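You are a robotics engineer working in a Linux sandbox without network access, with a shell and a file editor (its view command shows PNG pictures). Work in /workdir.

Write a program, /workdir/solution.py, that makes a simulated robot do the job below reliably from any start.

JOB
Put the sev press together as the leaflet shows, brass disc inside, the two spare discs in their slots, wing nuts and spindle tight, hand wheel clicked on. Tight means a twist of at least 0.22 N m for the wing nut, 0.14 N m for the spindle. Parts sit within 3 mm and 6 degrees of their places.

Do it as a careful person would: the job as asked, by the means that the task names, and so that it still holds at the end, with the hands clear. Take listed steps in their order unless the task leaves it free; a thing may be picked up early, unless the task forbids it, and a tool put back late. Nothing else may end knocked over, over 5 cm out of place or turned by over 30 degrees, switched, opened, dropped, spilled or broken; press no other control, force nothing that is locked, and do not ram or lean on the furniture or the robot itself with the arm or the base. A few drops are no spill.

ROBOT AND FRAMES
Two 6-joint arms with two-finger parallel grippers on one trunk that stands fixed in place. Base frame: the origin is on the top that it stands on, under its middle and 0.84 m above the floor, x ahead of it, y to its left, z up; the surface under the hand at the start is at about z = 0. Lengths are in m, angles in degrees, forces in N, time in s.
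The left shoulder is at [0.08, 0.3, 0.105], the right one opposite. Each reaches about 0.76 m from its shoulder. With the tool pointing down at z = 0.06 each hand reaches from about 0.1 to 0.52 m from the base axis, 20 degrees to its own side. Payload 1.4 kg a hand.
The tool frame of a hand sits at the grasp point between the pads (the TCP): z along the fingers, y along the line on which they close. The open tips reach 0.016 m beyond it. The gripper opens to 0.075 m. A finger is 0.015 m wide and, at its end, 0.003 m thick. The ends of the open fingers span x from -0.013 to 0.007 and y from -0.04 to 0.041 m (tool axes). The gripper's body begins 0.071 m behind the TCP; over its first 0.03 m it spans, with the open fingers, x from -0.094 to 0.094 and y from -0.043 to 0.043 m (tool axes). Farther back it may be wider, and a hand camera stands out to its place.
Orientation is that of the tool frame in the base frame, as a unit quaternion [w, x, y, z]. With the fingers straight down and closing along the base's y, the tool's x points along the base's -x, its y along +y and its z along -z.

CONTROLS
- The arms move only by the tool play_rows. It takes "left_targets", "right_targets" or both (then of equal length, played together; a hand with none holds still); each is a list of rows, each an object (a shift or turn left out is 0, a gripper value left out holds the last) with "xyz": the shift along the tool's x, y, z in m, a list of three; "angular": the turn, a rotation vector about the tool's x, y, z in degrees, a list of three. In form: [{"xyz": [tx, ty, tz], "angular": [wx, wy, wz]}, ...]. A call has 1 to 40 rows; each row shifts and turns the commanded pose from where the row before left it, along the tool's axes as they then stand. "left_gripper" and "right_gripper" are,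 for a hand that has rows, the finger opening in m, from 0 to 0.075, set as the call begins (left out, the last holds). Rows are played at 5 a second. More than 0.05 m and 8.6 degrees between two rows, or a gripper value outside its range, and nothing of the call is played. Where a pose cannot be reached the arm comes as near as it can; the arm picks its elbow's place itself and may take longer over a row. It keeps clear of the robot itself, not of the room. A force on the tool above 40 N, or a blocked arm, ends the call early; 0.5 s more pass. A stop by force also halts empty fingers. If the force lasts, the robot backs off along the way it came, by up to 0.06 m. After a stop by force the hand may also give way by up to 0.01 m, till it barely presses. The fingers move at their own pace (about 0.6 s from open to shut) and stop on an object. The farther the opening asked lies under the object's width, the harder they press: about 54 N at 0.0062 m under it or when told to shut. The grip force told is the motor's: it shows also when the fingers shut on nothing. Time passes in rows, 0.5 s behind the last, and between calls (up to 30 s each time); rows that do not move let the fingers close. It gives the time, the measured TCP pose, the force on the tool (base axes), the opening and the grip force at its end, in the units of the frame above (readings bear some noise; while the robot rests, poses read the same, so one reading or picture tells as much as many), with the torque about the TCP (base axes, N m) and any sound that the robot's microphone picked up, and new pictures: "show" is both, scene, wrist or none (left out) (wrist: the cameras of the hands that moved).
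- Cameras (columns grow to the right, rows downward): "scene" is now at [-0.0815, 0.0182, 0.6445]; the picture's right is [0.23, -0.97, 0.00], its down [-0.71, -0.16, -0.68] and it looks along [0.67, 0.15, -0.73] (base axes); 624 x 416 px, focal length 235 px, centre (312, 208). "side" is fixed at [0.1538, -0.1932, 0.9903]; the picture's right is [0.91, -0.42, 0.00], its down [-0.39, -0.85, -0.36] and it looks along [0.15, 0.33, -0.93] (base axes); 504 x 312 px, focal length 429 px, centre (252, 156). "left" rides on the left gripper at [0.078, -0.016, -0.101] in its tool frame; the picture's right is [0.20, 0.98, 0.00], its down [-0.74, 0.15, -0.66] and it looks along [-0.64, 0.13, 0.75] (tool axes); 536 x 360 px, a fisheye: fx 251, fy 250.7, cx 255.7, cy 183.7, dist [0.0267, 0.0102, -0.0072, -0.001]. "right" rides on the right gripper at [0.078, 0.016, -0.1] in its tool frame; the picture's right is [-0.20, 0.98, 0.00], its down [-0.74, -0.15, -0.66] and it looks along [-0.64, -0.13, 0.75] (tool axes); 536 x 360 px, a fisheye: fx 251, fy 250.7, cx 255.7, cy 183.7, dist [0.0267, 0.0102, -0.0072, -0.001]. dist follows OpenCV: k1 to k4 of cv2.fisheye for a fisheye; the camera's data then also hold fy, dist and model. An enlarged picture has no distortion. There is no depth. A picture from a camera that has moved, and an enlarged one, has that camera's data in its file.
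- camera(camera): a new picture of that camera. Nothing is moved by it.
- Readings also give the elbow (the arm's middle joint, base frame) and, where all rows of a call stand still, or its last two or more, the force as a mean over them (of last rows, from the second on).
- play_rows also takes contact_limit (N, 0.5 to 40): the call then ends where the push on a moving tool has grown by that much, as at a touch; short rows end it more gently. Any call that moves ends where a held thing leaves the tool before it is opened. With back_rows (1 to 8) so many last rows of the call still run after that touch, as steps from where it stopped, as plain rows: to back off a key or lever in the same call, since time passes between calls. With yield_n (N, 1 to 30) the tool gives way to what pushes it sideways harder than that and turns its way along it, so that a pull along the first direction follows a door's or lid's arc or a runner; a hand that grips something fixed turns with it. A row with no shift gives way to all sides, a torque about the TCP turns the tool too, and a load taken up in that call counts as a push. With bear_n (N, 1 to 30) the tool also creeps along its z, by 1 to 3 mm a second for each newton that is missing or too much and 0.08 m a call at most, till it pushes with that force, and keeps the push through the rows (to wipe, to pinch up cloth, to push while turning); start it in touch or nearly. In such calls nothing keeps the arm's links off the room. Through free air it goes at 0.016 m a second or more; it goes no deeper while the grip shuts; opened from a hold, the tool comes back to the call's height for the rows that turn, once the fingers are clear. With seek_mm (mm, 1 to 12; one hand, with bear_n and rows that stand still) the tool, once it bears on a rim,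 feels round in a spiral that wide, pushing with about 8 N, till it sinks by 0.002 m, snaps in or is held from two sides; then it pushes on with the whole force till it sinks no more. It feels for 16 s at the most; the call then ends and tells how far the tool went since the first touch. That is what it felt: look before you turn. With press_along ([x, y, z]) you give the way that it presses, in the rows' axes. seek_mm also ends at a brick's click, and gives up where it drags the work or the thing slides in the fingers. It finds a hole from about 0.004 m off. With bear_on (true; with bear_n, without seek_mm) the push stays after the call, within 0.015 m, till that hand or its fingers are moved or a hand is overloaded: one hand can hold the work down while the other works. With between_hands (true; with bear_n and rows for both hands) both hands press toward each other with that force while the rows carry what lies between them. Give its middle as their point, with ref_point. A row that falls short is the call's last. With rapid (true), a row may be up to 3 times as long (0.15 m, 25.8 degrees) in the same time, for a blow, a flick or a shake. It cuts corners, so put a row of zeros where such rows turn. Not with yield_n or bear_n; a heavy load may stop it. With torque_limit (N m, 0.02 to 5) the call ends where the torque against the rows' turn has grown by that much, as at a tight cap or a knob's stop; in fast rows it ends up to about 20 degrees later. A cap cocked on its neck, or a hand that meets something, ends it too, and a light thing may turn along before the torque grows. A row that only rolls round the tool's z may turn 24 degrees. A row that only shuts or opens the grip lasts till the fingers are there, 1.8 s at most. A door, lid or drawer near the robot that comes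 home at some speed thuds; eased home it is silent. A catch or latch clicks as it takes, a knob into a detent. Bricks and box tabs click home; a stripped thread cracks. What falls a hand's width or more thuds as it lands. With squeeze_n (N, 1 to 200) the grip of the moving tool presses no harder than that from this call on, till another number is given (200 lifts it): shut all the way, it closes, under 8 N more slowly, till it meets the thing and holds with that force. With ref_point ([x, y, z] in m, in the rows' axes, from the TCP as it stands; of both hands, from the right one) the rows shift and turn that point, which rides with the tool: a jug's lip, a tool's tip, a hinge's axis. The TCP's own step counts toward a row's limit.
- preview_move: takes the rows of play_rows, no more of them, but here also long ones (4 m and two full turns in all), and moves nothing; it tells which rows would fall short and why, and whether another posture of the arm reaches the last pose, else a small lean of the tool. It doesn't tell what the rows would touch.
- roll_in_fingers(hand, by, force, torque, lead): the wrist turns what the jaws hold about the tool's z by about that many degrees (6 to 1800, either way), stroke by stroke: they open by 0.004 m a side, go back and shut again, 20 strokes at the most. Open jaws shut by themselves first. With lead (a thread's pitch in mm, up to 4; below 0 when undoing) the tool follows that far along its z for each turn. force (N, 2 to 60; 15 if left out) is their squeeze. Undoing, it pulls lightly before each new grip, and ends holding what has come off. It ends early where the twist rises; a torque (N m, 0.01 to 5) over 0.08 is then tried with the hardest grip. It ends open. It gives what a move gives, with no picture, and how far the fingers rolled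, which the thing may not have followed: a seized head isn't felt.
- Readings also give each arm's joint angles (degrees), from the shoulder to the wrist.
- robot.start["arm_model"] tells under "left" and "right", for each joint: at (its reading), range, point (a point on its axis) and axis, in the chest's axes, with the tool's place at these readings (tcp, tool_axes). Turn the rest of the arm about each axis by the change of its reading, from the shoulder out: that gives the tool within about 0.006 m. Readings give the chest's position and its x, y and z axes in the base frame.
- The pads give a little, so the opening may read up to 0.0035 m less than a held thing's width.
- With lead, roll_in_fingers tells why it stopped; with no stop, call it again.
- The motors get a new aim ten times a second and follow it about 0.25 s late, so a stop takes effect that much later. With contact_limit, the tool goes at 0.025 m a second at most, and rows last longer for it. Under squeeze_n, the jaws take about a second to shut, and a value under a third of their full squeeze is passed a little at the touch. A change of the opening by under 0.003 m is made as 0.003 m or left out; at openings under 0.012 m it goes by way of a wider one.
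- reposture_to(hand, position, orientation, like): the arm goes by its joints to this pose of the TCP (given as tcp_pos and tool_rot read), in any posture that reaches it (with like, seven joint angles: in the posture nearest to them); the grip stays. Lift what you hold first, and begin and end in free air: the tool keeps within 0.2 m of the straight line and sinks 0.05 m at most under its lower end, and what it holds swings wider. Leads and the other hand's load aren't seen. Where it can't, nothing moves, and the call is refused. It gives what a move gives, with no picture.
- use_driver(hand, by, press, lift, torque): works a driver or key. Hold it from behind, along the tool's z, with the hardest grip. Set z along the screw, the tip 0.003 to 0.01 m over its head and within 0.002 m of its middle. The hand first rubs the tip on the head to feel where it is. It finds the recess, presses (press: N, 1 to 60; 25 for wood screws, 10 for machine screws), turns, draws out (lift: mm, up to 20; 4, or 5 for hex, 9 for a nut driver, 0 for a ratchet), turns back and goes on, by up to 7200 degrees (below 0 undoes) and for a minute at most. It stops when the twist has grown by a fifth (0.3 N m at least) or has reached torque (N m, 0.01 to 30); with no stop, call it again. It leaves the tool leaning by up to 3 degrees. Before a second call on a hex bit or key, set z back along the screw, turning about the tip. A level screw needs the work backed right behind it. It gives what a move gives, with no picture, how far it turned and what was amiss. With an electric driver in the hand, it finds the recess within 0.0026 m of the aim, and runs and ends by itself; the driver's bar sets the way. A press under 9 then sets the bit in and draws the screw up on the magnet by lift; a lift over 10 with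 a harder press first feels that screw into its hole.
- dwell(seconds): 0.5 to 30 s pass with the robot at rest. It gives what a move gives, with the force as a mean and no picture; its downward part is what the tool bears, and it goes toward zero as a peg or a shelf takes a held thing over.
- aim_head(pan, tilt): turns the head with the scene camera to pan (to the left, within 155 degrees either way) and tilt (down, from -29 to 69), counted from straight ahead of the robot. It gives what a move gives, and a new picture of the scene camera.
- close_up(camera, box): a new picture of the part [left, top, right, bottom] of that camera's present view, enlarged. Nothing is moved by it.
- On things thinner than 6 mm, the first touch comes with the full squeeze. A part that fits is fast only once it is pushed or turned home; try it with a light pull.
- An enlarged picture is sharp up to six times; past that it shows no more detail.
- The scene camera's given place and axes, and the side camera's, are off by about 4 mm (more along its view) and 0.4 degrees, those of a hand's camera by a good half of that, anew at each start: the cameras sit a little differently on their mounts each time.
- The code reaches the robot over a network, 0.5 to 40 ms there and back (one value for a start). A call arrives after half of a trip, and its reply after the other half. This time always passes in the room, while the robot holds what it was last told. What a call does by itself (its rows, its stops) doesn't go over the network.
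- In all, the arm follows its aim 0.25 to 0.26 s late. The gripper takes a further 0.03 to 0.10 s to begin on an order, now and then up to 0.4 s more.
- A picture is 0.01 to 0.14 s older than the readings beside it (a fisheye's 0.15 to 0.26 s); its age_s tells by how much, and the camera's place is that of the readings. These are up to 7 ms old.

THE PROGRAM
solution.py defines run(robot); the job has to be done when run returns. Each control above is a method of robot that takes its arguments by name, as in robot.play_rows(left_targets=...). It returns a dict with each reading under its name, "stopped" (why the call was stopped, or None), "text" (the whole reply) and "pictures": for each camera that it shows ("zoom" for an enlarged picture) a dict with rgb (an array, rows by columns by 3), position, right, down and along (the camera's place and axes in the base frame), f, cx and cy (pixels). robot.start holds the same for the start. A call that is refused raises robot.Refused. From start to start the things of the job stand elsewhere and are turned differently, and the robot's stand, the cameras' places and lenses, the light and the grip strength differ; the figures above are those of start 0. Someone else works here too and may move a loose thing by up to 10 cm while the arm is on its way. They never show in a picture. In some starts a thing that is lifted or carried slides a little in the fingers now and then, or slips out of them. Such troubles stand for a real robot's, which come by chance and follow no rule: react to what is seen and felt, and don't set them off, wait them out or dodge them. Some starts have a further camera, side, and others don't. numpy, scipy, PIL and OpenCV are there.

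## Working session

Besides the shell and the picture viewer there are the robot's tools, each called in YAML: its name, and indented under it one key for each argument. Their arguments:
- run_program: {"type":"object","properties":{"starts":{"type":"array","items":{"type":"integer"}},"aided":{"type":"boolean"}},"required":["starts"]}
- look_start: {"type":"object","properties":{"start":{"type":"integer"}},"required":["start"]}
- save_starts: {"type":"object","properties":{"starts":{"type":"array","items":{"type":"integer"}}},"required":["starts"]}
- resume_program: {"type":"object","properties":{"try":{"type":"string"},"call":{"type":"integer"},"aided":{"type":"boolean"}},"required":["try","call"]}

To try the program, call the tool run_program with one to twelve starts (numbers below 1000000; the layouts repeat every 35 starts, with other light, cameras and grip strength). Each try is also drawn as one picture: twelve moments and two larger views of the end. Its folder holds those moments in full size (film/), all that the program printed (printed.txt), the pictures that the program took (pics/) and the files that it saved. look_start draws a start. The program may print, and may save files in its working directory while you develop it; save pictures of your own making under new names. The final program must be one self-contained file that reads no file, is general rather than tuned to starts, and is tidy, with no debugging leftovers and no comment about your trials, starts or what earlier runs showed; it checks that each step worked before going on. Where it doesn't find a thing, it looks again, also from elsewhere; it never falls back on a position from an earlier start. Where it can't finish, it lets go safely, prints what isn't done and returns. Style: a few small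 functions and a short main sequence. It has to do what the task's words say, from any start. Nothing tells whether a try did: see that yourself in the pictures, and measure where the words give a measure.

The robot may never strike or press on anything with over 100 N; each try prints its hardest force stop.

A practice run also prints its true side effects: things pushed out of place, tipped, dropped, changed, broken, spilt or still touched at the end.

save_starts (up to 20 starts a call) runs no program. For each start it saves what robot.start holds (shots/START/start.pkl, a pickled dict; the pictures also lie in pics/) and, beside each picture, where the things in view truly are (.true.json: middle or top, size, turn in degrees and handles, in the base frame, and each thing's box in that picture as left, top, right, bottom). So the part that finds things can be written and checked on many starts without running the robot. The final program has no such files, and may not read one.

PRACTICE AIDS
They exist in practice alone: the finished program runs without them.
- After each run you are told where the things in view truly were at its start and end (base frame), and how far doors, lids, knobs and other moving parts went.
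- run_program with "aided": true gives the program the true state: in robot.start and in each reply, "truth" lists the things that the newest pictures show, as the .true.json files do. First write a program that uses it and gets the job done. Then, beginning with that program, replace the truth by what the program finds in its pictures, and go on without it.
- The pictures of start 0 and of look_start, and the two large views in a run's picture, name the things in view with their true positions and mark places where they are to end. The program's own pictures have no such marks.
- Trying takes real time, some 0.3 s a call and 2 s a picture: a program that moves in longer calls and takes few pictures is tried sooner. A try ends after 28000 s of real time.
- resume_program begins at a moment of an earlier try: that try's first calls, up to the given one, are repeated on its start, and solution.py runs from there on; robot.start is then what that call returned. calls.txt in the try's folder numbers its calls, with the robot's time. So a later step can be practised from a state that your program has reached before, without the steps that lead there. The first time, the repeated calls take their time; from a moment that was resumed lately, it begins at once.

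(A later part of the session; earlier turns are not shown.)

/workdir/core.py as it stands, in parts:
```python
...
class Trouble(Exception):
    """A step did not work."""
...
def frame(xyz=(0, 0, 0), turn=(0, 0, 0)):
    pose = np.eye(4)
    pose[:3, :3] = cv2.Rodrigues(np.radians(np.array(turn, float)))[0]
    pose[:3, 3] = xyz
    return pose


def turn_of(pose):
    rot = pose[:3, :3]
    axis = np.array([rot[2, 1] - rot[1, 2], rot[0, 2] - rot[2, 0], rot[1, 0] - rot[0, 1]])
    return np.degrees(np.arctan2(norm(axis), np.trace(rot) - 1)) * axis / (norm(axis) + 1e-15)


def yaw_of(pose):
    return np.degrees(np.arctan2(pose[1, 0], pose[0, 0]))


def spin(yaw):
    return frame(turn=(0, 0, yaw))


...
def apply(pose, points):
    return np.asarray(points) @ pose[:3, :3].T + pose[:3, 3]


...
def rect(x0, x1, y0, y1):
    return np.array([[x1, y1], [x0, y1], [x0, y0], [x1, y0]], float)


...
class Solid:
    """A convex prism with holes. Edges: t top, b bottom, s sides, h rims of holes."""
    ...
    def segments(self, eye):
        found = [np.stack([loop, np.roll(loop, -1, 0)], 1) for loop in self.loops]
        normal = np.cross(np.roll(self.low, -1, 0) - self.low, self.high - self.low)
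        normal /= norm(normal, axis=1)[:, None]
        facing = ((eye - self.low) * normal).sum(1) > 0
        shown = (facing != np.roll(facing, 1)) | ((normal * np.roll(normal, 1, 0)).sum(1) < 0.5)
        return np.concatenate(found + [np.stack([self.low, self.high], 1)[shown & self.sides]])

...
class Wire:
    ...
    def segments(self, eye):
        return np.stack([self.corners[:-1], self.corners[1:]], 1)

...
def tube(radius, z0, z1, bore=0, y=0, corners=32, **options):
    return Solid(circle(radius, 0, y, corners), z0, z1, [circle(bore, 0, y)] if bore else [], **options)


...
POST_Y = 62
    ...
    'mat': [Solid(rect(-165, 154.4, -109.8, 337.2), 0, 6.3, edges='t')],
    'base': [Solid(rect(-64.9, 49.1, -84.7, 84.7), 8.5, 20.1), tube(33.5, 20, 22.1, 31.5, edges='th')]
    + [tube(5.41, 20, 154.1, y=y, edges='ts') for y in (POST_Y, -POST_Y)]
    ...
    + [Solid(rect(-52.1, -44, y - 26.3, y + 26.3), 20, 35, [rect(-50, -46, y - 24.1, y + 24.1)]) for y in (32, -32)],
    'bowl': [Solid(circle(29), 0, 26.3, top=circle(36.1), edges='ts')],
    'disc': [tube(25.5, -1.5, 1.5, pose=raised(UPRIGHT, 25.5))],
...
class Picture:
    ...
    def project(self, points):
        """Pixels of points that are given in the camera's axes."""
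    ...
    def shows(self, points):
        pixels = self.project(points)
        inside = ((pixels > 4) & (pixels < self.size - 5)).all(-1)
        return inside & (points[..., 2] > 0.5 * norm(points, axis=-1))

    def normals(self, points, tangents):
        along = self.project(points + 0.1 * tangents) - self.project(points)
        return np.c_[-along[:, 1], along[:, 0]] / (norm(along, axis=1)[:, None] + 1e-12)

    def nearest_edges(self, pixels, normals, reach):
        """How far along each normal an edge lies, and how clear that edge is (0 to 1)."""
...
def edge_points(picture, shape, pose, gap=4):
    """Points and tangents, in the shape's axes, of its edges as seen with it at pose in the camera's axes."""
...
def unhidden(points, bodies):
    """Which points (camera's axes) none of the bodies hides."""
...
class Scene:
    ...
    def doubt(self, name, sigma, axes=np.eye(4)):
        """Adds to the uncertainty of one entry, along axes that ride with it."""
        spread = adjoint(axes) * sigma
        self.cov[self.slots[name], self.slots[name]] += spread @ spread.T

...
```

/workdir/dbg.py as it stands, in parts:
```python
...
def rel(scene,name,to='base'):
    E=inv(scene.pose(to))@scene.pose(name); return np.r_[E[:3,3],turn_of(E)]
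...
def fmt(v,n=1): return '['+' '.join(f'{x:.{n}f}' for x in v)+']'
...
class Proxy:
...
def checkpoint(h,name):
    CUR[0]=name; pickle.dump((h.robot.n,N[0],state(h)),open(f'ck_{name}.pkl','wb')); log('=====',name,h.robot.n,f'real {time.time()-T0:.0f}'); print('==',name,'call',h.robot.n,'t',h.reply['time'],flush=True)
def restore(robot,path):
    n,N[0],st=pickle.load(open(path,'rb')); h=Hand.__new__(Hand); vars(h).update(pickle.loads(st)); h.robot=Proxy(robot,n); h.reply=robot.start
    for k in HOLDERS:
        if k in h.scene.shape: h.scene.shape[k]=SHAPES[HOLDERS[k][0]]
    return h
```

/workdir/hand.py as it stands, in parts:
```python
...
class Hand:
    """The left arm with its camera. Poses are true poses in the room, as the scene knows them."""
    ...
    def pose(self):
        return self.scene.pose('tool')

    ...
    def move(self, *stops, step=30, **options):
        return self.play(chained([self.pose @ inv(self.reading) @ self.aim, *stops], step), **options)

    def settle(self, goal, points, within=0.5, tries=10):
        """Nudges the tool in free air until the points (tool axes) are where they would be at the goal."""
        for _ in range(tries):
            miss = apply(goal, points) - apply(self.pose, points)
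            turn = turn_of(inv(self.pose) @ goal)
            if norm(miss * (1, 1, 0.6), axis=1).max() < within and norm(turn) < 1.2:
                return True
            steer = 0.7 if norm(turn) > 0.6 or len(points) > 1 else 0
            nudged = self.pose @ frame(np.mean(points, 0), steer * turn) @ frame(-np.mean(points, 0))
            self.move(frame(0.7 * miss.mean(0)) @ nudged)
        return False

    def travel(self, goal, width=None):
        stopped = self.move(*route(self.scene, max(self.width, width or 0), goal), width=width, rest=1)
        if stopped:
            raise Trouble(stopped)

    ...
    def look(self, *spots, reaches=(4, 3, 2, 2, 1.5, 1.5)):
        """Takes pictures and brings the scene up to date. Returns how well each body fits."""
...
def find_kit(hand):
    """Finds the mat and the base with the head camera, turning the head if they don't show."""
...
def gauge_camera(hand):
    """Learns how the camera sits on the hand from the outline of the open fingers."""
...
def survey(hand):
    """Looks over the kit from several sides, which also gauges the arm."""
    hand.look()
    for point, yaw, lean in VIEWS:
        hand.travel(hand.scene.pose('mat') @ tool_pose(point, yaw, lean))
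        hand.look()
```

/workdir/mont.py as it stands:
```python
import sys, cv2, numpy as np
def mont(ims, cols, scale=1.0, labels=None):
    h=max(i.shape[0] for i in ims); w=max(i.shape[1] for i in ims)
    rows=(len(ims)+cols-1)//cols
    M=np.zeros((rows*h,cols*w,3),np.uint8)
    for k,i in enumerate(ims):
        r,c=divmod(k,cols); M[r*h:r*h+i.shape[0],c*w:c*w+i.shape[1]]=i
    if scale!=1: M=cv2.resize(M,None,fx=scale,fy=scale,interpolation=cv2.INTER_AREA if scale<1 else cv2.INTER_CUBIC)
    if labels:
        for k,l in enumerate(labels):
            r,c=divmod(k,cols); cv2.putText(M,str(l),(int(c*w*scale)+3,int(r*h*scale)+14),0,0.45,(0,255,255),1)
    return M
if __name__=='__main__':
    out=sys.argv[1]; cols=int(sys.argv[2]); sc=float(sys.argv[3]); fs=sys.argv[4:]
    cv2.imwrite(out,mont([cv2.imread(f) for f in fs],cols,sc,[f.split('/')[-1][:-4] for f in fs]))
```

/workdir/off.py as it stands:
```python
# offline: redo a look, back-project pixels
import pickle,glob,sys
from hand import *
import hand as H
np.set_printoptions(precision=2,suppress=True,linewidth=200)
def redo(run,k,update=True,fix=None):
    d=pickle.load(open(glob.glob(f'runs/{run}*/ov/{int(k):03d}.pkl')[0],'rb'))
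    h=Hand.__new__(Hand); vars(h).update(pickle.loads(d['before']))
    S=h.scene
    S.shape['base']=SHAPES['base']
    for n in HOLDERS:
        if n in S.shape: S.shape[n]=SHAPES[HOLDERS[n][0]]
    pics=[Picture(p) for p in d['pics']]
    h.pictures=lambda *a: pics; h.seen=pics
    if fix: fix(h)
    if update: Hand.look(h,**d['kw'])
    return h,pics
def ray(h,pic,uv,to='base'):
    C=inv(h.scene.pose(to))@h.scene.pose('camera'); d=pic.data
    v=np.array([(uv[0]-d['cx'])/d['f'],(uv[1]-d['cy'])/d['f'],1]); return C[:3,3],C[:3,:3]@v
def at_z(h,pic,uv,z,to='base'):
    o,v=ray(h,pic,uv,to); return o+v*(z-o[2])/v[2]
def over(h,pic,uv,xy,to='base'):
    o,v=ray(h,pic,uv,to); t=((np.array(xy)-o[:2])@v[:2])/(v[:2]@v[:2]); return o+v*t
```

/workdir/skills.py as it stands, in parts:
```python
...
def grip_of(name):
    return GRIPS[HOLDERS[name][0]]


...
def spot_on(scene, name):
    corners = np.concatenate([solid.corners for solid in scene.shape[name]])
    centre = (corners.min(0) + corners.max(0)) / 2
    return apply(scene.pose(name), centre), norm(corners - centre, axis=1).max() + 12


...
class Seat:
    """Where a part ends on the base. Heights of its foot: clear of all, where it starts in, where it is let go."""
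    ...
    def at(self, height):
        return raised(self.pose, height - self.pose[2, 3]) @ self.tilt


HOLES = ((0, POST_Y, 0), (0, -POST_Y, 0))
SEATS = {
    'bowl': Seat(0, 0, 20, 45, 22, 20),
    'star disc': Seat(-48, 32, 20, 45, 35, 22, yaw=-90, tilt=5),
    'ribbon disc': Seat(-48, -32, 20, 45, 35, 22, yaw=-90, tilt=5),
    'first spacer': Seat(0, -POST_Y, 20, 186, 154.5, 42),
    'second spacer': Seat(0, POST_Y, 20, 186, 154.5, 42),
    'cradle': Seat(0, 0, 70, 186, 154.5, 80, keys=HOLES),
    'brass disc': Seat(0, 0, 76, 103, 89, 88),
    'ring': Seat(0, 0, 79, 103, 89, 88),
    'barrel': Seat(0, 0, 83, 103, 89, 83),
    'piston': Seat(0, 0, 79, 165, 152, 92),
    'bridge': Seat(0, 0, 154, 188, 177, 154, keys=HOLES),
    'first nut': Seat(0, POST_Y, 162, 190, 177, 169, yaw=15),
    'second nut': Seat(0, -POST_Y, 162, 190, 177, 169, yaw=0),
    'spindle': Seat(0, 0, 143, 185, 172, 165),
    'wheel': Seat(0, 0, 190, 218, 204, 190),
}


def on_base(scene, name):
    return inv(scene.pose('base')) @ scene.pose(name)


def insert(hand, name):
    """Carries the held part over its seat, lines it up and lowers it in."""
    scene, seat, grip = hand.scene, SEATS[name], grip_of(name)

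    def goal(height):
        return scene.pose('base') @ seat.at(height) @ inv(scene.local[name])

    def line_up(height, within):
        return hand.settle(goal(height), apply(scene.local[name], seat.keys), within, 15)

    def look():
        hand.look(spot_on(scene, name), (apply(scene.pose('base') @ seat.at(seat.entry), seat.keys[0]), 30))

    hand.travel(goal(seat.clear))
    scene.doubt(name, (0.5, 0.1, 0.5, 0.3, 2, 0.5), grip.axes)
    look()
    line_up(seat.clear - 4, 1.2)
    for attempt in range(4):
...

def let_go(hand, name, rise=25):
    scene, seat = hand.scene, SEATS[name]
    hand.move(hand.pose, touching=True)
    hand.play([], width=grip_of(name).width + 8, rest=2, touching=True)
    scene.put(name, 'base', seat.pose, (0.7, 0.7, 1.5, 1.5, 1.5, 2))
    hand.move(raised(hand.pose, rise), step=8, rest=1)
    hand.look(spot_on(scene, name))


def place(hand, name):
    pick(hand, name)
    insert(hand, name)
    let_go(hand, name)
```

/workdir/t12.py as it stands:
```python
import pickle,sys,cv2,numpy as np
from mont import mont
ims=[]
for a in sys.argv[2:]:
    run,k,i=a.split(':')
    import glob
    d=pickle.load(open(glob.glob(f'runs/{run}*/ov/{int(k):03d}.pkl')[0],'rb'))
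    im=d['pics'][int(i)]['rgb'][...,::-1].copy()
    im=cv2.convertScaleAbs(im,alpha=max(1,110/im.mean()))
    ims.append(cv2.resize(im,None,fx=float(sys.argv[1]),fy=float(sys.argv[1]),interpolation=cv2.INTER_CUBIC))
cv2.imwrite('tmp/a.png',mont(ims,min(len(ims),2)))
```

View /workdir/tmp/a.png

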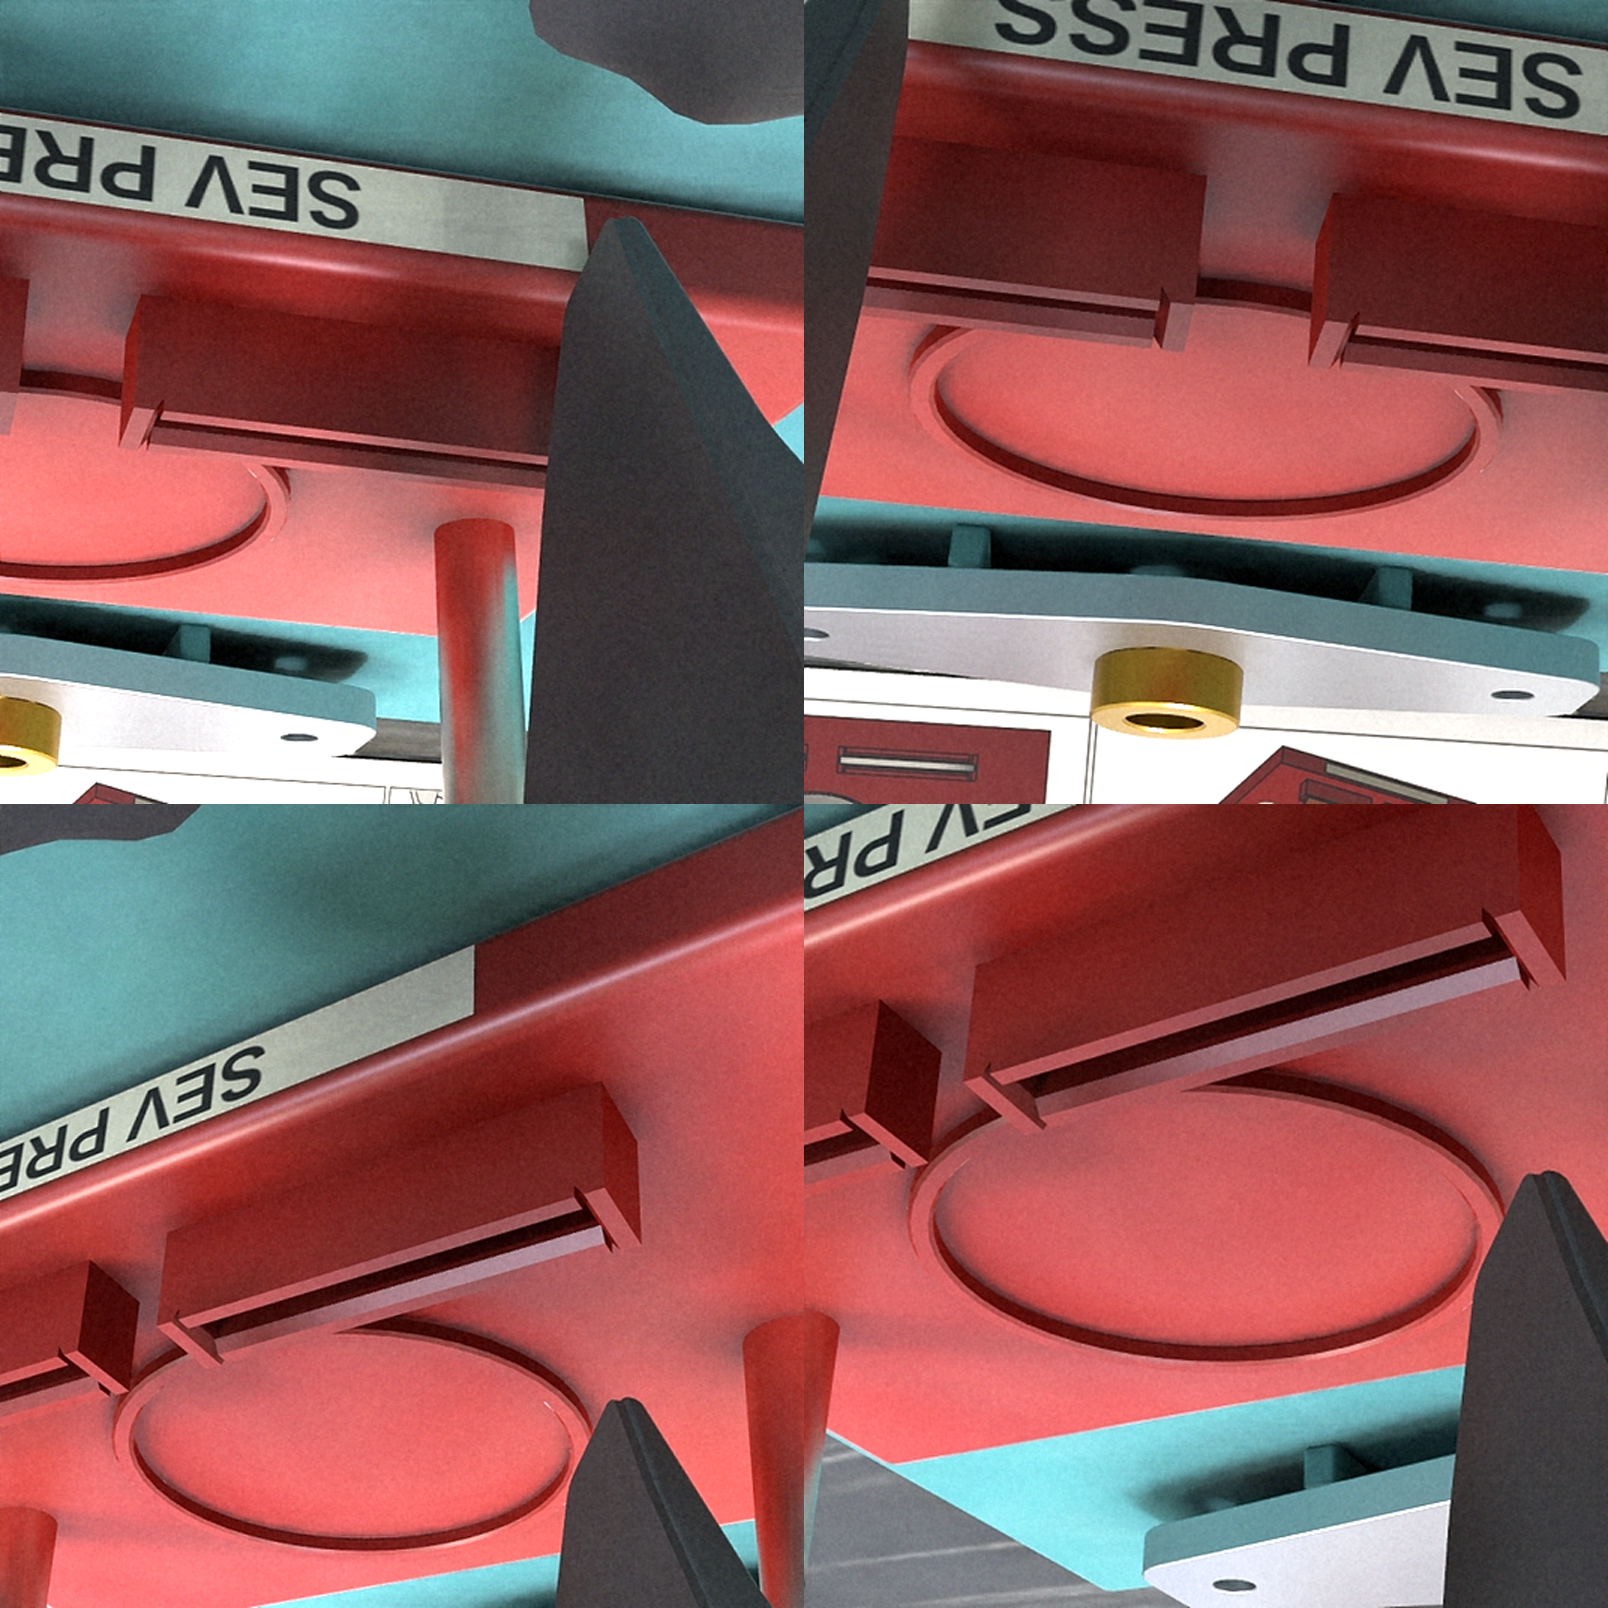

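```bash
cd /workdir; cat > fit.py <<'E'
# bundle adjustment of shape parameters over saved looks
from off import *
import dbg
def edge_idx(pic,shape,pose,gap=4):
    ends=np.concatenate([s.segments(inv(pose)[:3,3]) for s in shape]); run=ends[:,1]-ends[:,0]; L=norm(run,axis=1)
    share=L*pic.focal/norm(apply(pose,ends.mean(1)),axis=1)/gap; tot=np.r_[0,np.cumsum(share)]; m=np.arange(.5,tot[-1]); k=np.searchsorted(tot,m)-1
    return k,(m-tot[k])/share[k],run[k]/L[k,None]
def pts(shape,pose,k,f):
    e=np.concatenate([s.segments(inv(pose)[:3,3]) for s in shape]); return e[k,0]+f[:,None]*(e[k,1]-e[k,0])
def fit(looks,name,make,par,free,reaches=(8,6,5,4,3,3,2,2,1.5,1.5),psd=(1,.3),show=None):
    V=[]
    for run,k in looks:
        h,p=redo(run,k); S=h.scene; view=inv(S.pose('camera'))
        V.append(dict(p=p,T=view@S.pose(name),T0=view@S.pose(name),occ=[(S.shape[n],view@S.pose(n)) for n in S.shape if n!=name]))
    par=dict(par); n=len(free)
    for reach in reaches:
        sh=make(**par); shs=[make(**{**par,q:par[q]+1e-3}) for q in free]
        A=np.eye(n+6*len(V))*0.3; b=np.zeros(len(A)); tot=[]
        for i,v in enumerate(V):
            T=v['T']; sl=slice(n+6*i,n+6*i+6); w0=np.repeat(1/np.array(psd)**2,3); A[sl,sl]+=np.diag(w0); d=inv(v['T0'])@T; b[sl]-=w0*np.r_[d[:3,3],turn_of(d)]
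            for pic in v['p']:
                k,f,t=edge_idx(pic,sh,T); P=pts(sh,T,k,f); X=apply(T,P); ok=pic.shows(X); ok[ok]=unhidden(X[ok],v['occ']+[(sh,T)])
                if ok.sum()<5: continue
                k,f,t,P,X=k[ok],f[ok],t[ok],P[ok],X[ok]; px=pic.project(X); N=pic.normals(X,t@T[:3,:3].T); r=reach*np.sqrt(pic.focal/250)
                miss,clear=pic.nearest_edges(px,N,r)
                sl3=np.stack([((pic.project(X+e)-px)*N).sum(1) for e in np.eye(3)/100],1)*100@T[:3,:3]
                J=np.zeros((len(P),len(A))); J[:,sl]=np.c_[sl3,np.radians(np.cross(P,sl3))]
                for j,s2 in enumerate(shs): J[:,j]=((pts(s2,T,k,f)-P)*sl3).sum(1)*1e3
                sp=np.hypot(.6,.1*norm(sl3,axis=1)); w=clear/(1+(miss/(.5*r))**2)**2/sp**2/4
                A+=(J.T*w)@J; b+=(J.T*w)@miss; tot.append(clear*np.exp(-.5*(miss/sp/1.3)**2))
        x=np.linalg.solve(A,b)
        for j,q in enumerate(free): par[q]+=x[j]
        for i,v in enumerate(V): v['T']=v['T']@frame(*x[n+6*i:n+6*i+6].reshape(2,3))
    sd=np.sqrt(np.diag(inv(A)))
    print('fit',np.concatenate(tot).mean().round(3),' '.join(f'{q}={par[q]:.2f}({sd[j]:.2f})' for j,q in enumerate(free)))
    for v in V: d=inv(v['T0'])@v['T']; print('  pose change',d[:3,3],turn_of(d))
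    if show:
        ims=[]; sh=make(**par)
        for i,j in show:
            v=V[i]; pic=v['p'][j]; P,_=edge_points(pic,sh,v['T'],5); X=apply(v['T'],P); X=X[unhidden(X,v['occ']+[(sh,v['T'])])]
            im=pic.data['rgb'][...,::-1].copy(); im=cv2.convertScaleAbs(im,alpha=max(1,110/im.mean())); im=cv2.resize(im,None,fx=1.4,fy=1.4,interpolation=cv2.INTER_CUBIC)
            for u,w in (pic.project(X)*1.4-.5).round().astype(int): im[w:w+2,u:u+2]=(0,255,0)
            ims.append(im)
        cv2.imwrite('tmp/a.png',dbg.mont(ims,2))
    return par
E
cat > t16.py <<'E'
from fit import *
def make(x0,x1,yh,zb,zt,ro,ri,zr,sx0,sx1,sy0,sy1,sz,ix0,ix1,pr,pz,tr,tz,z0):
    return ([Solid(rect(x0,x1,-yh,yh),zb,zt),tube(ro,z0,zr,ri,edges='thb')]+[tube(pr,z0,pz,y=y,edges='tsb') for y in (62,-62)]+[tube(tr,pz,tz,y=y,edges='ts') for y in (62,-62)]
      +[Solid(rect(sx0,sx1,*sorted([s*sy0,s*sy1])),z0,sz,[rect(ix0,ix1,*sorted([s*(sy0+2),s*(sy1-2)]))]) for s in (1,-1)])
par=dict(x0=-64.9,x1=49.1,yh=84.7,zb=8.5,zt=20.1,ro=33.5,ri=31.5,zr=24,sx0=-54.1,sx1=-44,sy0=6.2,sy1=58.2,sz=35,ix0=-52,ix1=-46.1,pr=5.41,pz=154.1,tr=2.96,tz=175.6,z0=22)
import dbg; Hand.look=dbg._look
fit([('013',6),('013',7),('013',5),('013',3),('013',4),('012',14),('012',9)],'base',make,par,[k for k in par if k not in('pz',)],reaches=(5,4,3,3,2,2,1.5,1.5),show=[(0,3),(1,3),(5,2),(1,1)])
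E
python t16.py
```

```text
fit 0.611 x0=-65.31(0.03) x1=49.28(0.07) yh=84.79(0.05) zb=11.19(0.16) zt=20.72(0.16) ro=33.76(0.02) ri=31.76(0.02) zr=24.52(0.16) sx0=-54.06(0.03) sx1=-43.87(0.03) sy0=5.77(0.01) sy1=58.31(0.03) sz=35.40(0.16) ix0=-52.03(0.03) ix1=-47.14(0.03) pr=5.48(0.01) tr=2.89(0.08) tz=175.90(0.22) z0=23.01(0.16)
  pose change [ 0.99  0.15 -0.52] [ 0.02 -0.38  0.1 ]
  pose change [ 0.49  0.03 -0.67] [-0.06 -0.03 -0.31]
  pose change [ 0.52  0.28 -0.59] [ 0.11  0.82 -0.14]
  pose change [-0.08 -0.15 -0.54] [-0.06  0.16 -0.  ]
  pose change [-0.29  0.02 -0.33] [ 0.01  0.21 -0.13]
  pose change [ 0.26  0.28 -0.31] [ 0.13 -0.11  0.28]
  pose change [-0.34  0.68  0.04] [0.39 0.36 0.2 ]
```

View /workdir/tmp/a.png

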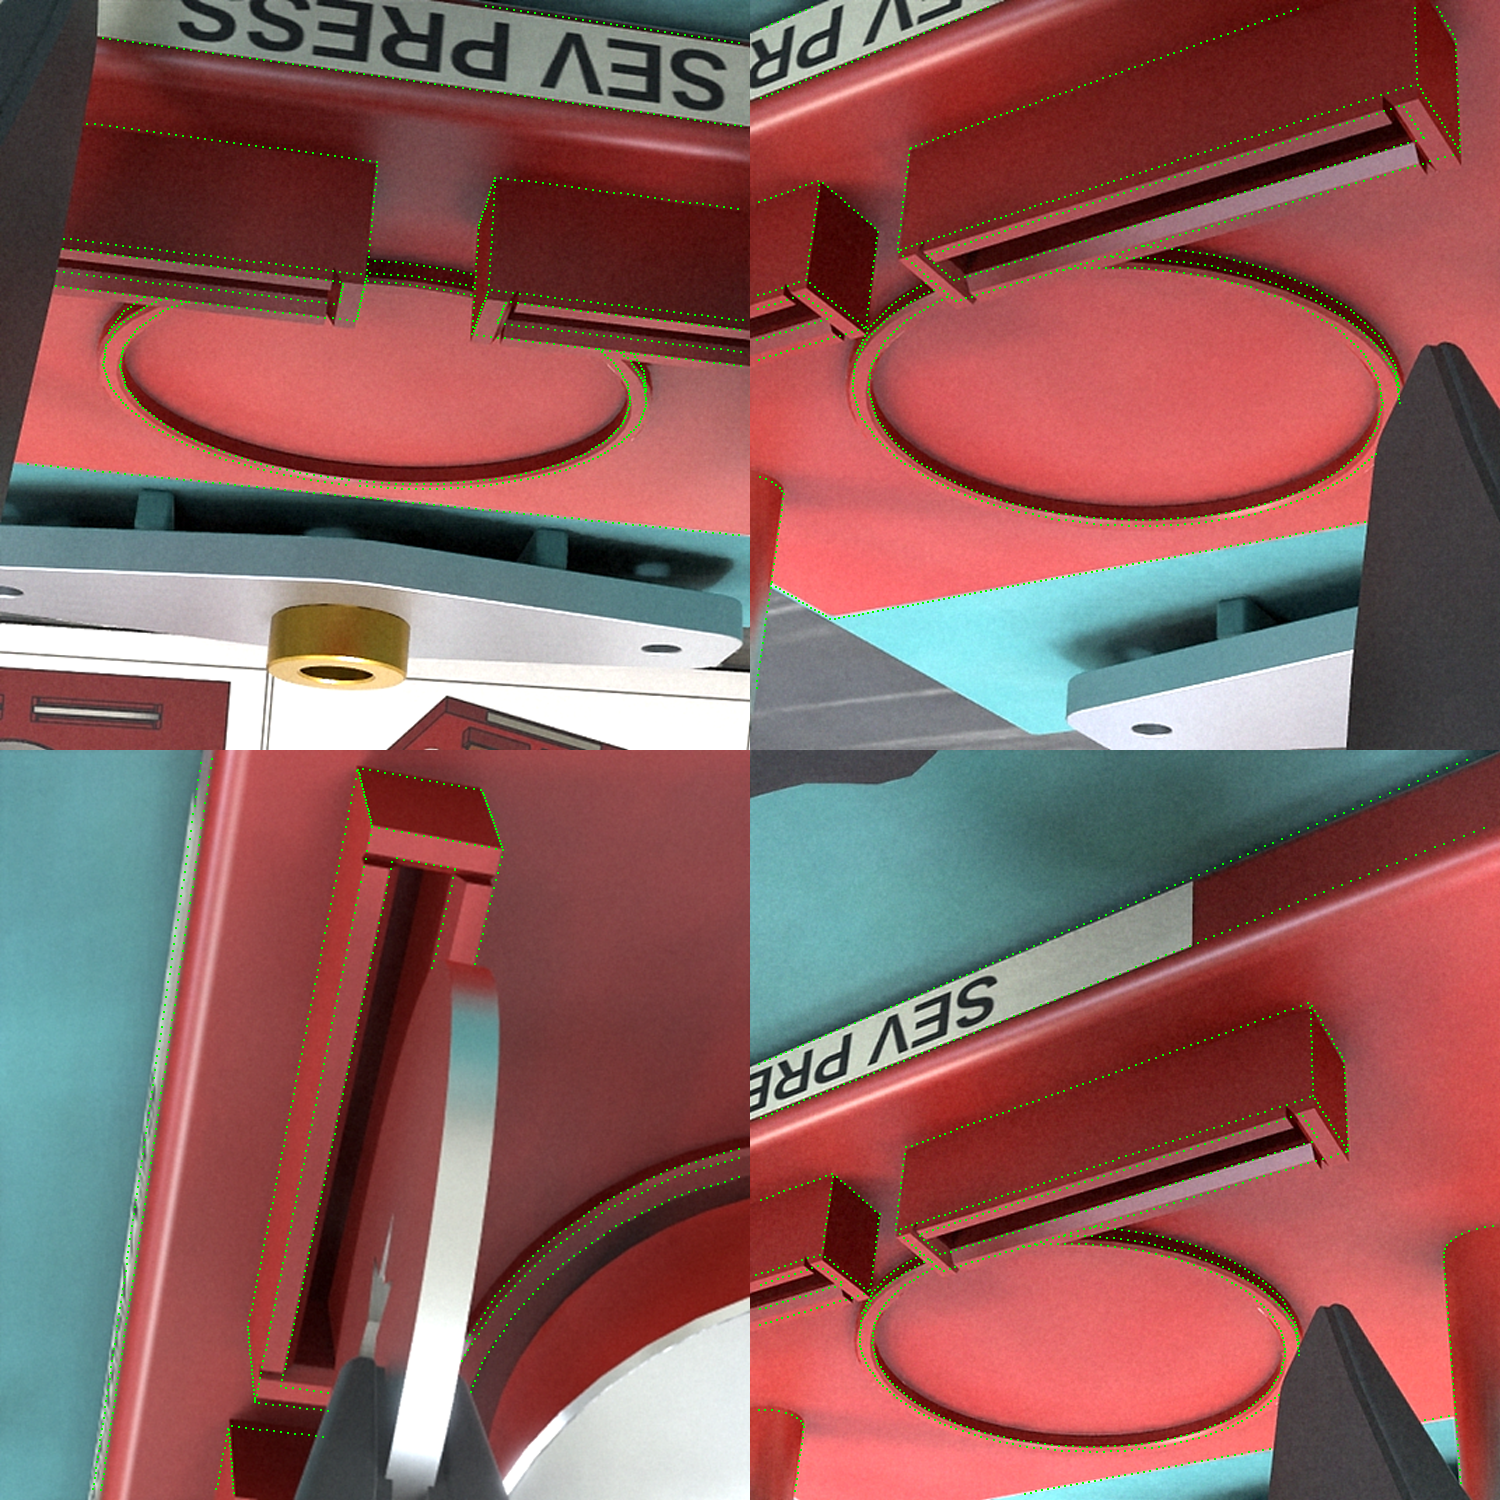

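```bash
cd /workdir
python - <<'E'
import re
s=open('core.py').read()
a=s.index("    'base': [Solid"); b=s.index("    'bowl': [Solid")
s=s[:a]+"""    'base': [Solid(rect(-65.2, 49.2, -84.8, 84.8), 10.4, 20.1, edges='tb'), tube(33.75, 22, 24, 31.75, edges='tbh')]
    + [tube(5.47, 22, 154.1, y=y, edges='ts') for y in (POST_Y, -POST_Y)]
    + [tube(2.93, 154.1, 175.6, y=y, edges='ts') for y in (POST_Y, -POST_Y)]
    + [Solid(rect(-54.1, -43.9, y - 26.2, y + 26.2), 22, 34.8, [rect(-51.9, -46.1, y - 24.2, y + 24.2)])
       for y in (32, -32)],
"""+s[b:]
open('core.py','w').write(s)

s=open('hand.py').read()
a=s.index("    def settle("); b=s.index("    def travel(")
s=s[:a]+'''    def settle(self, goal, points, within=0.6, tries=5):
        """Nudges the tool in free air until the points (tool axes) are where they would be at the goal."""
        for _ in range(tries):
            miss = apply(goal, points) - apply(self.pose, points)
            turn = turn_of(inv(self.pose) @ goal)
            if norm(miss * (1, 1, 0.5), axis=1).max() < within and norm(turn) < 1.2:
                return True
            steer = 0.8 if norm(turn) > 0.6 or len(points) > 1 else 0
            nudged = self.pose @ frame(np.mean(points, 0), steer * turn) @ frame(-np.mean(points, 0))
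            self.move(frame(0.8 * miss.mean(0)) @ nudged)
        return False

'''+s[b:]
open('hand.py','w').write(s)

s=open('skills.py').read()
a=s.index("SEATS = {"); b=s.index("def let_go")
s=s[:a]+'''SEATS = {
    'bowl': Seat(0, 0, 22, 45, 24, 22),
    'star disc': Seat(-49, 32, 22, 48, 35, 22, yaw=-90, tilt=2),
    'ribbon disc': Seat(-49, -32, 22, 48, 35, 22, yaw=-90, tilt=2),
    'first spacer': Seat(0, -POST_Y, 22, 186, 154.5, 44),
    'second spacer': Seat(0, POST_Y, 22, 186, 154.5, 44),
    'cradle': Seat(0, 0, 72, 186, 154.5, 80, keys=HOLES),
    'brass disc': Seat(0, 0, 77.6, 105, 90.5, 89.5),
    'ring': Seat(0, 0, 80.6, 105, 90.5, 89.5),
    'barrel': Seat(0, 0, 84.6, 105, 90.5, 84.6),
    'piston': Seat(0, 0, 80.6, 167, 153.6, 94),
    'bridge': Seat(0, 0, 154.1, 188, 176, 154.1, keys=HOLES),
    'first nut': Seat(0, POST_Y, 162, 190, 176, 169, yaw=15),
    'second nut': Seat(0, -POST_Y, 162, 190, 176, 169, yaw=0),
    'spindle': Seat(0, 0, 143, 185, 172, 165),
    'wheel': Seat(0, 0, 190, 218, 204, 190),
}


def on_base(scene, name):
    return inv(scene.pose('base')) @ scene.pose(name)


def holding_at(scene, name, height):
    """The tool's pose that puts the held part in line with its seat, its foot at this height."""
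    return scene.pose('base') @ SEATS[name].at(height) @ inv(scene.local[name])


def line_up(hand, name, height, within):
    scene = hand.scene
    return hand.settle(holding_at(scene, name, height), apply(scene.local[name], SEATS[name].keys), within)


def look_at_seat(hand, name):
    scene, seat = hand.scene, SEATS[name]
    return hand.look(spot_on(scene, name), (apply(scene.pose('base') @ seat.at(seat.entry), seat.keys[0]), 30))


def feel_in(hand, name):
    """Presses the part lightly on the rim of its seat and slides it about until it sinks in."""
    scene, seat = hand.scene, SEATS[name]
    inside = max(seat.entry - 5, (seat.entry + seat.release) / 2)
    shift, yaw = np.zeros(3), 0
    hand.move(holding_at(scene, name, seat.entry - 7), step=2.5, touching=True)
    for count in range(24):
        part = on_base(scene, name)
        if part[2, 3] < inside:
            return True
        angle, radius = 2.4 * count, 0.4 * np.sqrt(max(count - 2, 0))
        wanted = seat.pose[:2, 3] + radius * np.array([np.cos(angle), np.sin(angle)])
        shift[:2] = np.clip(shift[:2] + 1.2 * (wanted - part[:2, 3]), -6, 6)
        yaw = np.clip(yaw - yaw_of(inv(seat.pose) @ part), -3, 3) * (len(seat.keys) > 1)
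        aim = scene.pose('base') @ frame(shift) @ seat.at(seat.entry - 7) @ spin(yaw)
        hand.move(aim @ inv(scene.local[name]), touching=True)
    return False


def insert(hand, name):
    """Carries the held part over its seat, lines it up and lowers it in."""
    scene, seat, grip = hand.scene, SEATS[name], grip_of(name)
    hand.travel(holding_at(scene, name, seat.clear))
    scene.doubt(name, (0.5, 0.1, 0.5, 0.3, 1, 0.5), grip.axes)
    look_at_seat(hand, name)
    line_up(hand, name, seat.clear - 4, 1.5)
    for attempt in range(3):
        hand.move(holding_at(scene, name, seat.entry + 5), step=6)
        look_at_seat(hand, name)
        line_up(hand, name, seat.entry + 3, 0.6)
        if seat.entry - seat.release < 3 or feel_in(hand, name):
            break
    else:
        raise Trouble(f'the {name} does not go in')
    hand.move(holding_at(scene, name, seat.release - 3), step=8, touching=True, rest=1)


'''+s[b:]
open('skills.py','w').write(s)
E
cat > solution.py <<'E'
import sys; sys.path.insert(0,'/workdir')
from dbg import *
from skills import *
FROM=None; FIRST='bowl'; LAST='bridge'
def run(robot):
    if FROM: h=restore(robot,f'/workdir/runs/{FROM}/ck_{FIRST}.pkl')
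    else: h=Hand(Proxy(robot)); find_kit(h); gauge_camera(h); survey(h)
    L=list(SEATS)
    for n in L[L.index(FIRST):L.index(LAST)+1]:
        checkpoint(h,n); place(h,n); print(n,fmt(rel(h.scene,n)),round(h.fits.get(n,0),2))
    checkpoint(h,L[min(L.index(LAST)+1,14)])
E
```

```text
(no output)
```

run_program:
  starts: [9,12,5]

```text
start 9: the program crashed; ended at 158 s after 182 calls; force stops 0; side effects: none; picture: runs/014_start9/film.png
truly, at the start (base frame, m): press base middle [0.345, 0.062, 0.092], turned -87.0 degrees; catch bowl middle [0.216, 0.35, 0.021], turned -87.0 degrees; black spacer middle [0.3, 0.36, 0.033], turned -87.0 degrees; black spacer middle [0.303, 0.305, 0.033], turned -87.0 degrees; disc cradle middle [0.454, 0.304, 0.026], turned -87.0 degrees; brass sev disc middle [0.372, 0.369, 0.018], turned -87.0 degrees; steel star disc middle [0.387, 0.2, 0.033], turned -177.0 degrees; copper ribbon disc middle [0.384, 0.24, 0.033], turned -177.0 degrees; red sealing ring middle [0.376, 0.3, 0.018], turned -87.0 degrees; brass barrel middle [0.221, 0.25, 0.043], turned -87.0 degrees; piston middle [0.219, 0.173, 0.035], turned -87.0 degrees; top bridge middle [0.467, 0.074, 0.025], turned -87.0 degrees; wing nut middle [0.227, 0.03, 0.018], turned 3.0 degrees; wing nut middle [0.23, -0.02, 0.018], turned 3.0 degrees; spindle middle [0.307, 0.245, 0.039], turned -87.0 degrees; black hand wheel middle [0.223, 0.097, 0.02], turned -87.0 degrees
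truly, at the end (base frame, m): press base middle [0.345, 0.062, 0.092], turned -87.0 degrees; catch bowl middle [0.352, 0.063, 0.035], turned 132.0 degrees; black spacer middle [0.348, 0.124, 0.047], turned -117.0 degrees; black spacer middle [0.357, 0.0, 0.047], turned -116.0 degrees; disc cradle middle [0.454, 0.304, 0.026], turned -87.0 degrees; brass sev disc middle [0.372, 0.369, 0.018], turned -87.0 degrees; steel star disc middle [0.303, 0.09, 0.048], turned 93.0 degrees; copper ribbon disc middle [0.306, 0.027, 0.048], turned 93.0 degrees; red sealing ring middle [0.376, 0.3, 0.018], turned -87.0 degrees; brass barrel middle [0.221, 0.25, 0.043], turned -87.0 degrees; piston middle [0.219, 0.173, 0.035], turned -87.0 degrees; top bridge middle [0.467, 0.074, 0.025], turned -87.0 degrees; wing nut middle [0.227, 0.03, 0.018], turned 3.0 degrees; wing nut middle [0.23, -0.02, 0.018], turned 3.0 degrees; spindle middle [0.307, 0.245, 0.039], turned -87.0 degrees; black hand wheel middle [0.223, 0.097, 0.02], turned -87.0 degrees
== bowl call 9 t 7.8
bowl [-1.1 -0.0 21.6 -0.2 0.2 -0.3] 0.84
== star disc call 40 t 34.9
star disc [-49.5 32.0 23.8 -0.7 0.7 -90.0] 0.75
== ribbon disc call 73 t 63.2
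ribbon disc [-49.1 -32.3 22.3 0.2 0.6 -90.7] 0.9
== first spacer call 104 t 89.8
first spacer [-0.6 -62.1 22.3 -0.3 -0.6 -0.1] 0.83
== second spacer call 151 t 129.9
second spacer [-0.2 61.6 21.6 -0.6 -1.1 0.0] 0.83
== cradle call 182 t 158.0
Traceback (most recent call last):
  File "solution.py", line 10, in run
    checkpoint(h,n); place(h,n); print(n,fmt(rel(h.scene,n)),round(h.fits.get(n,0),2))
                     ~~~~~^^^^^
  File "/workdir/skills.py", line 172, in place
    pick(hand, name)
    ~~~~^^^^^^^^^^^^
  File "/workdir/skills.py", line 58, in pick
    turn = spin(best_turn(scene, name, opening))
                ~~~~~~~~~^^^^^^^^^^^^^^^^^^^^^^
  File "/workdir/skills.py", line 46, in best_turn
    raise Trouble(f'no room to take the {name}')
core.Trouble: no room to take the cradle

start 12: the program crashed; ended at 132 s after 149 calls; force stops 0; side effects: none; picture: runs/014_start12/film.png
truly, at the start (base frame, m): press base middle [0.365, 0.19, 0.092], turned -90.0 degrees; catch bowl middle [0.255, 0.486, 0.021], turned -90.0 degrees; black spacer middle [0.34, 0.49, 0.033], turned -90.0 degrees; black spacer middle [0.339, 0.435, 0.033], turned -90.0 degrees; disc cradle middle [0.489, 0.424, 0.026], turned -90.0 degrees; brass sev disc middle [0.412, 0.494, 0.018], turned -90.0 degrees; steel star disc middle [0.416, 0.324, 0.033], turned 180.0 degrees; copper ribbon disc middle [0.416, 0.364, 0.033], turned 180.0 degrees; red sealing ring middle [0.411, 0.424, 0.018], turned -90.0 degrees; brass barrel middle [0.254, 0.386, 0.043], turned -90.0 degrees; piston middle [0.247, 0.309, 0.035], turned -90.0 degrees; top bridge middle [0.488, 0.194, 0.025], turned -90.0 degrees; wing nut middle [0.246, 0.166, 0.018], turned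 0.0 degrees; wing nut middle [0.245, 0.116, 0.018], turned 0.0 degrees; spindle middle [0.339, 0.375, 0.039], turned -90.0 degrees; black hand wheel middle [0.246, 0.233, 0.02], turned -90.0 degrees
truly, at the end (base frame, m): press base middle [0.365, 0.19, 0.092], turned -90.0 degrees; catch bowl middle [0.371, 0.19, 0.035], turned 127.0 degrees; black spacer middle [0.34, 0.49, 0.033], turned -90.0 degrees; black spacer middle [0.372, 0.127, 0.047], turned -121.0 degrees; disc cradle middle [0.489, 0.424, 0.026], turned -90.0 degrees; brass sev disc middle [0.412, 0.494, 0.018], turned -90.0 degrees; steel star disc middle [0.324, 0.22, 0.047], turned 89.0 degrees; copper ribbon disc middle [0.324, 0.157, 0.048], turned 89.0 degrees; red sealing ring middle [0.411, 0.424, 0.018], turned -90.0 degrees; brass barrel middle [0.254, 0.386, 0.043], turned -90.0 degrees; piston middle [0.247, 0.309, 0.035], turned -90.0 degrees; top bridge middle [0.488, 0.194, 0.025], turned -90.0 degrees; wing nut middle [0.246, 0.166, 0.018], turned 0.0 degrees; wing nut middle [0.245, 0.116, 0.018], turned 0.0 degrees; spindle middle [0.339, 0.375, 0.039], turned -90.0 degrees; black hand wheel middle [0.246, 0.233, 0.02], turned -90.0 degrees
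== bowl call 9 t 8.1
bowl [-1.1 0.3 21.2 -0.3 -0.2 0.3] 0.78
== star disc call 41 t 35.2
star disc [-49.4 32.8 21.9 -2.1 -0.3 -89.1] 0.77
== ribbon disc call 79 t 67.8
ribbon disc [-48.9 -32.6 22.4 0.8 1.0 -90.6] 0.84
== first spacer call 115 t 97.4
first spacer [-0.1 -61.9 20.8 -1.9 0.7 0.0] 0.14
== second spacer call 148 t 127.7
STOP 149 stopped in row 18 (left hand): the arm was blocked; the commanded pose is now the measured one
Traceback (most recent call last):
  File "solution.py", line 10, in run
    checkpoint(h,n); place(h,n); print(n,fmt(rel(h.scene,n)),round(h.fits.get(n,0),2))
                     ~~~~~^^^^^
  File "/workdir/skills.py", line 172, in place
    pick(hand, name)
    ~~~~^^^^^^^^^^^^
  File "/workdir/skills.py", line 60, in pick
    hand.travel(raised(scene.pose(name) @ grip.tool, 45), opening)
    ~~~~~~~~~~~^^^^^^^^^^^^^^^^^^^^^^^^^^^^^^^^^^^^^^^^^^^^^^^^^^^
  File "/workdir/hand.py", line 184, in travel
    raise Trouble(stopped)
core.Trouble: stopped in row 18 (left hand): the arm was blocked; the commanded pose is now the measured one

start 5: the program crashed; ended at 200 s after 241 calls; force stops 0; side effects: none; picture: runs/014_start5/film.png
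truly, at the start (base frame, m): press base middle [0.351, 0.071, 0.092], turned -83.0 degrees; catch bowl middle [0.203, 0.349, 0.021], turned -83.0 degrees; black spacer middle [0.287, 0.365, 0.033], turned -83.0 degrees; black spacer middle [0.294, 0.31, 0.033], turned -83.0 degrees; disc cradle middle [0.444, 0.319, 0.026], turned -83.0 degrees; brass sev disc middle [0.358, 0.379, 0.018], turned -83.0 degrees; steel star disc middle [0.384, 0.211, 0.033], turned -173.0 degrees; copper ribbon disc middle [0.379, 0.251, 0.033], turned -173.0 degrees; red sealing ring middle [0.366, 0.31, 0.018], turned -83.0 degrees; brass barrel middle [0.216, 0.25, 0.043], turned -83.0 degrees; piston middle [0.218, 0.173, 0.035], turned -83.0 degrees; top bridge middle [0.473, 0.091, 0.025], turned -83.0 degrees; wing nut middle [0.237, 0.031, 0.018], turned 7.0 degrees; wing nut middle [0.243, -0.019, 0.018], turned 7.0 degrees; spindle middle [0.301, 0.251, 0.039], turned -83.0 degrees; black hand wheel middle [0.228, 0.097, 0.02], turned -83.0 degrees
truly, at the end (base frame, m): press base middle [0.351, 0.071, 0.092], turned -83.0 degrees; catch bowl middle [0.36, 0.074, 0.035], turned 135.0 degrees; black spacer middle [0.351, 0.134, 0.047], turned -102.0 degrees; black spacer middle [0.367, 0.011, 0.047], turned -101.0 degrees; disc cradle middle [0.444, 0.319, 0.026], turned -83.0 degrees; brass sev disc middle [0.358, 0.379, 0.018], turned -83.0 degrees; steel star disc middle [0.307, 0.096, 0.047], turned 97.0 degrees; copper ribbon disc middle [0.315, 0.034, 0.048], turned 97.0 degrees; red sealing ring middle [0.366, 0.31, 0.018], turned -83.0 degrees; brass barrel middle [0.216, 0.25, 0.043], turned -83.0 degrees; piston middle [0.218, 0.173, 0.035], turned -83.0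 degrees; top bridge middle [0.473, 0.091, 0.025], turned -83.0 degrees; wing nut middle [0.236, 0.031, 0.018], turned 7.0 degrees; wing nut middle [0.243, -0.019, 0.018], turned 7.0 degrees; spindle middle [0.301, 0.251, 0.039], turned -83.0 degrees; black hand wheel middle [0.228, 0.097, 0.02], turned -83.0 degrees
== bowl call 9 t 7.8
bowl [0.2 1.5 22.4 -0.3 0.4 -0.6] 0.77
== star disc call 41 t 36.2
star disc [-49.1 31.3 22.9 0.8 1.5 -90.2] 0.78
== ribbon disc call 74 t 64.2
ribbon disc [-49.1 -32.1 22.7 -0.4 0.2 -90.2] 0.78
== first spacer call 112 t 95.7
first spacer [0.3 -61.5 22.4 -0.6 0.1 0.0] 0.15
== second spacer call 208 t 169.9
second spacer [-0.1 61.5 22.8 -1.2 -0.1 -0.1] 0.25
== cradle call 241 t 199.8
Traceback (most recent call last):
  File "solution.py", line 10, in run
    checkpoint(h,n); place(h,n); print(n,fmt(rel(h.scene,n)),round(h.fits.get(n,0),2))
                     ~~~~~^^^^^
  File "/workdir/skills.py", line 172, in place
    pick(hand, name)
    ~~~~^^^^^^^^^^^^
  File "/workdir/skills.py", line 58, in pick
    turn = spin(best_turn(scene, name, opening))
                ~~~~~~~~~^^^^^^^^^^^^^^^^^^^^^^
  File "/workdir/skills.py", line 46, in best_turn
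    raise Trouble(f'no room to take the {name}')
core.Trouble: no room to take the cradle
```

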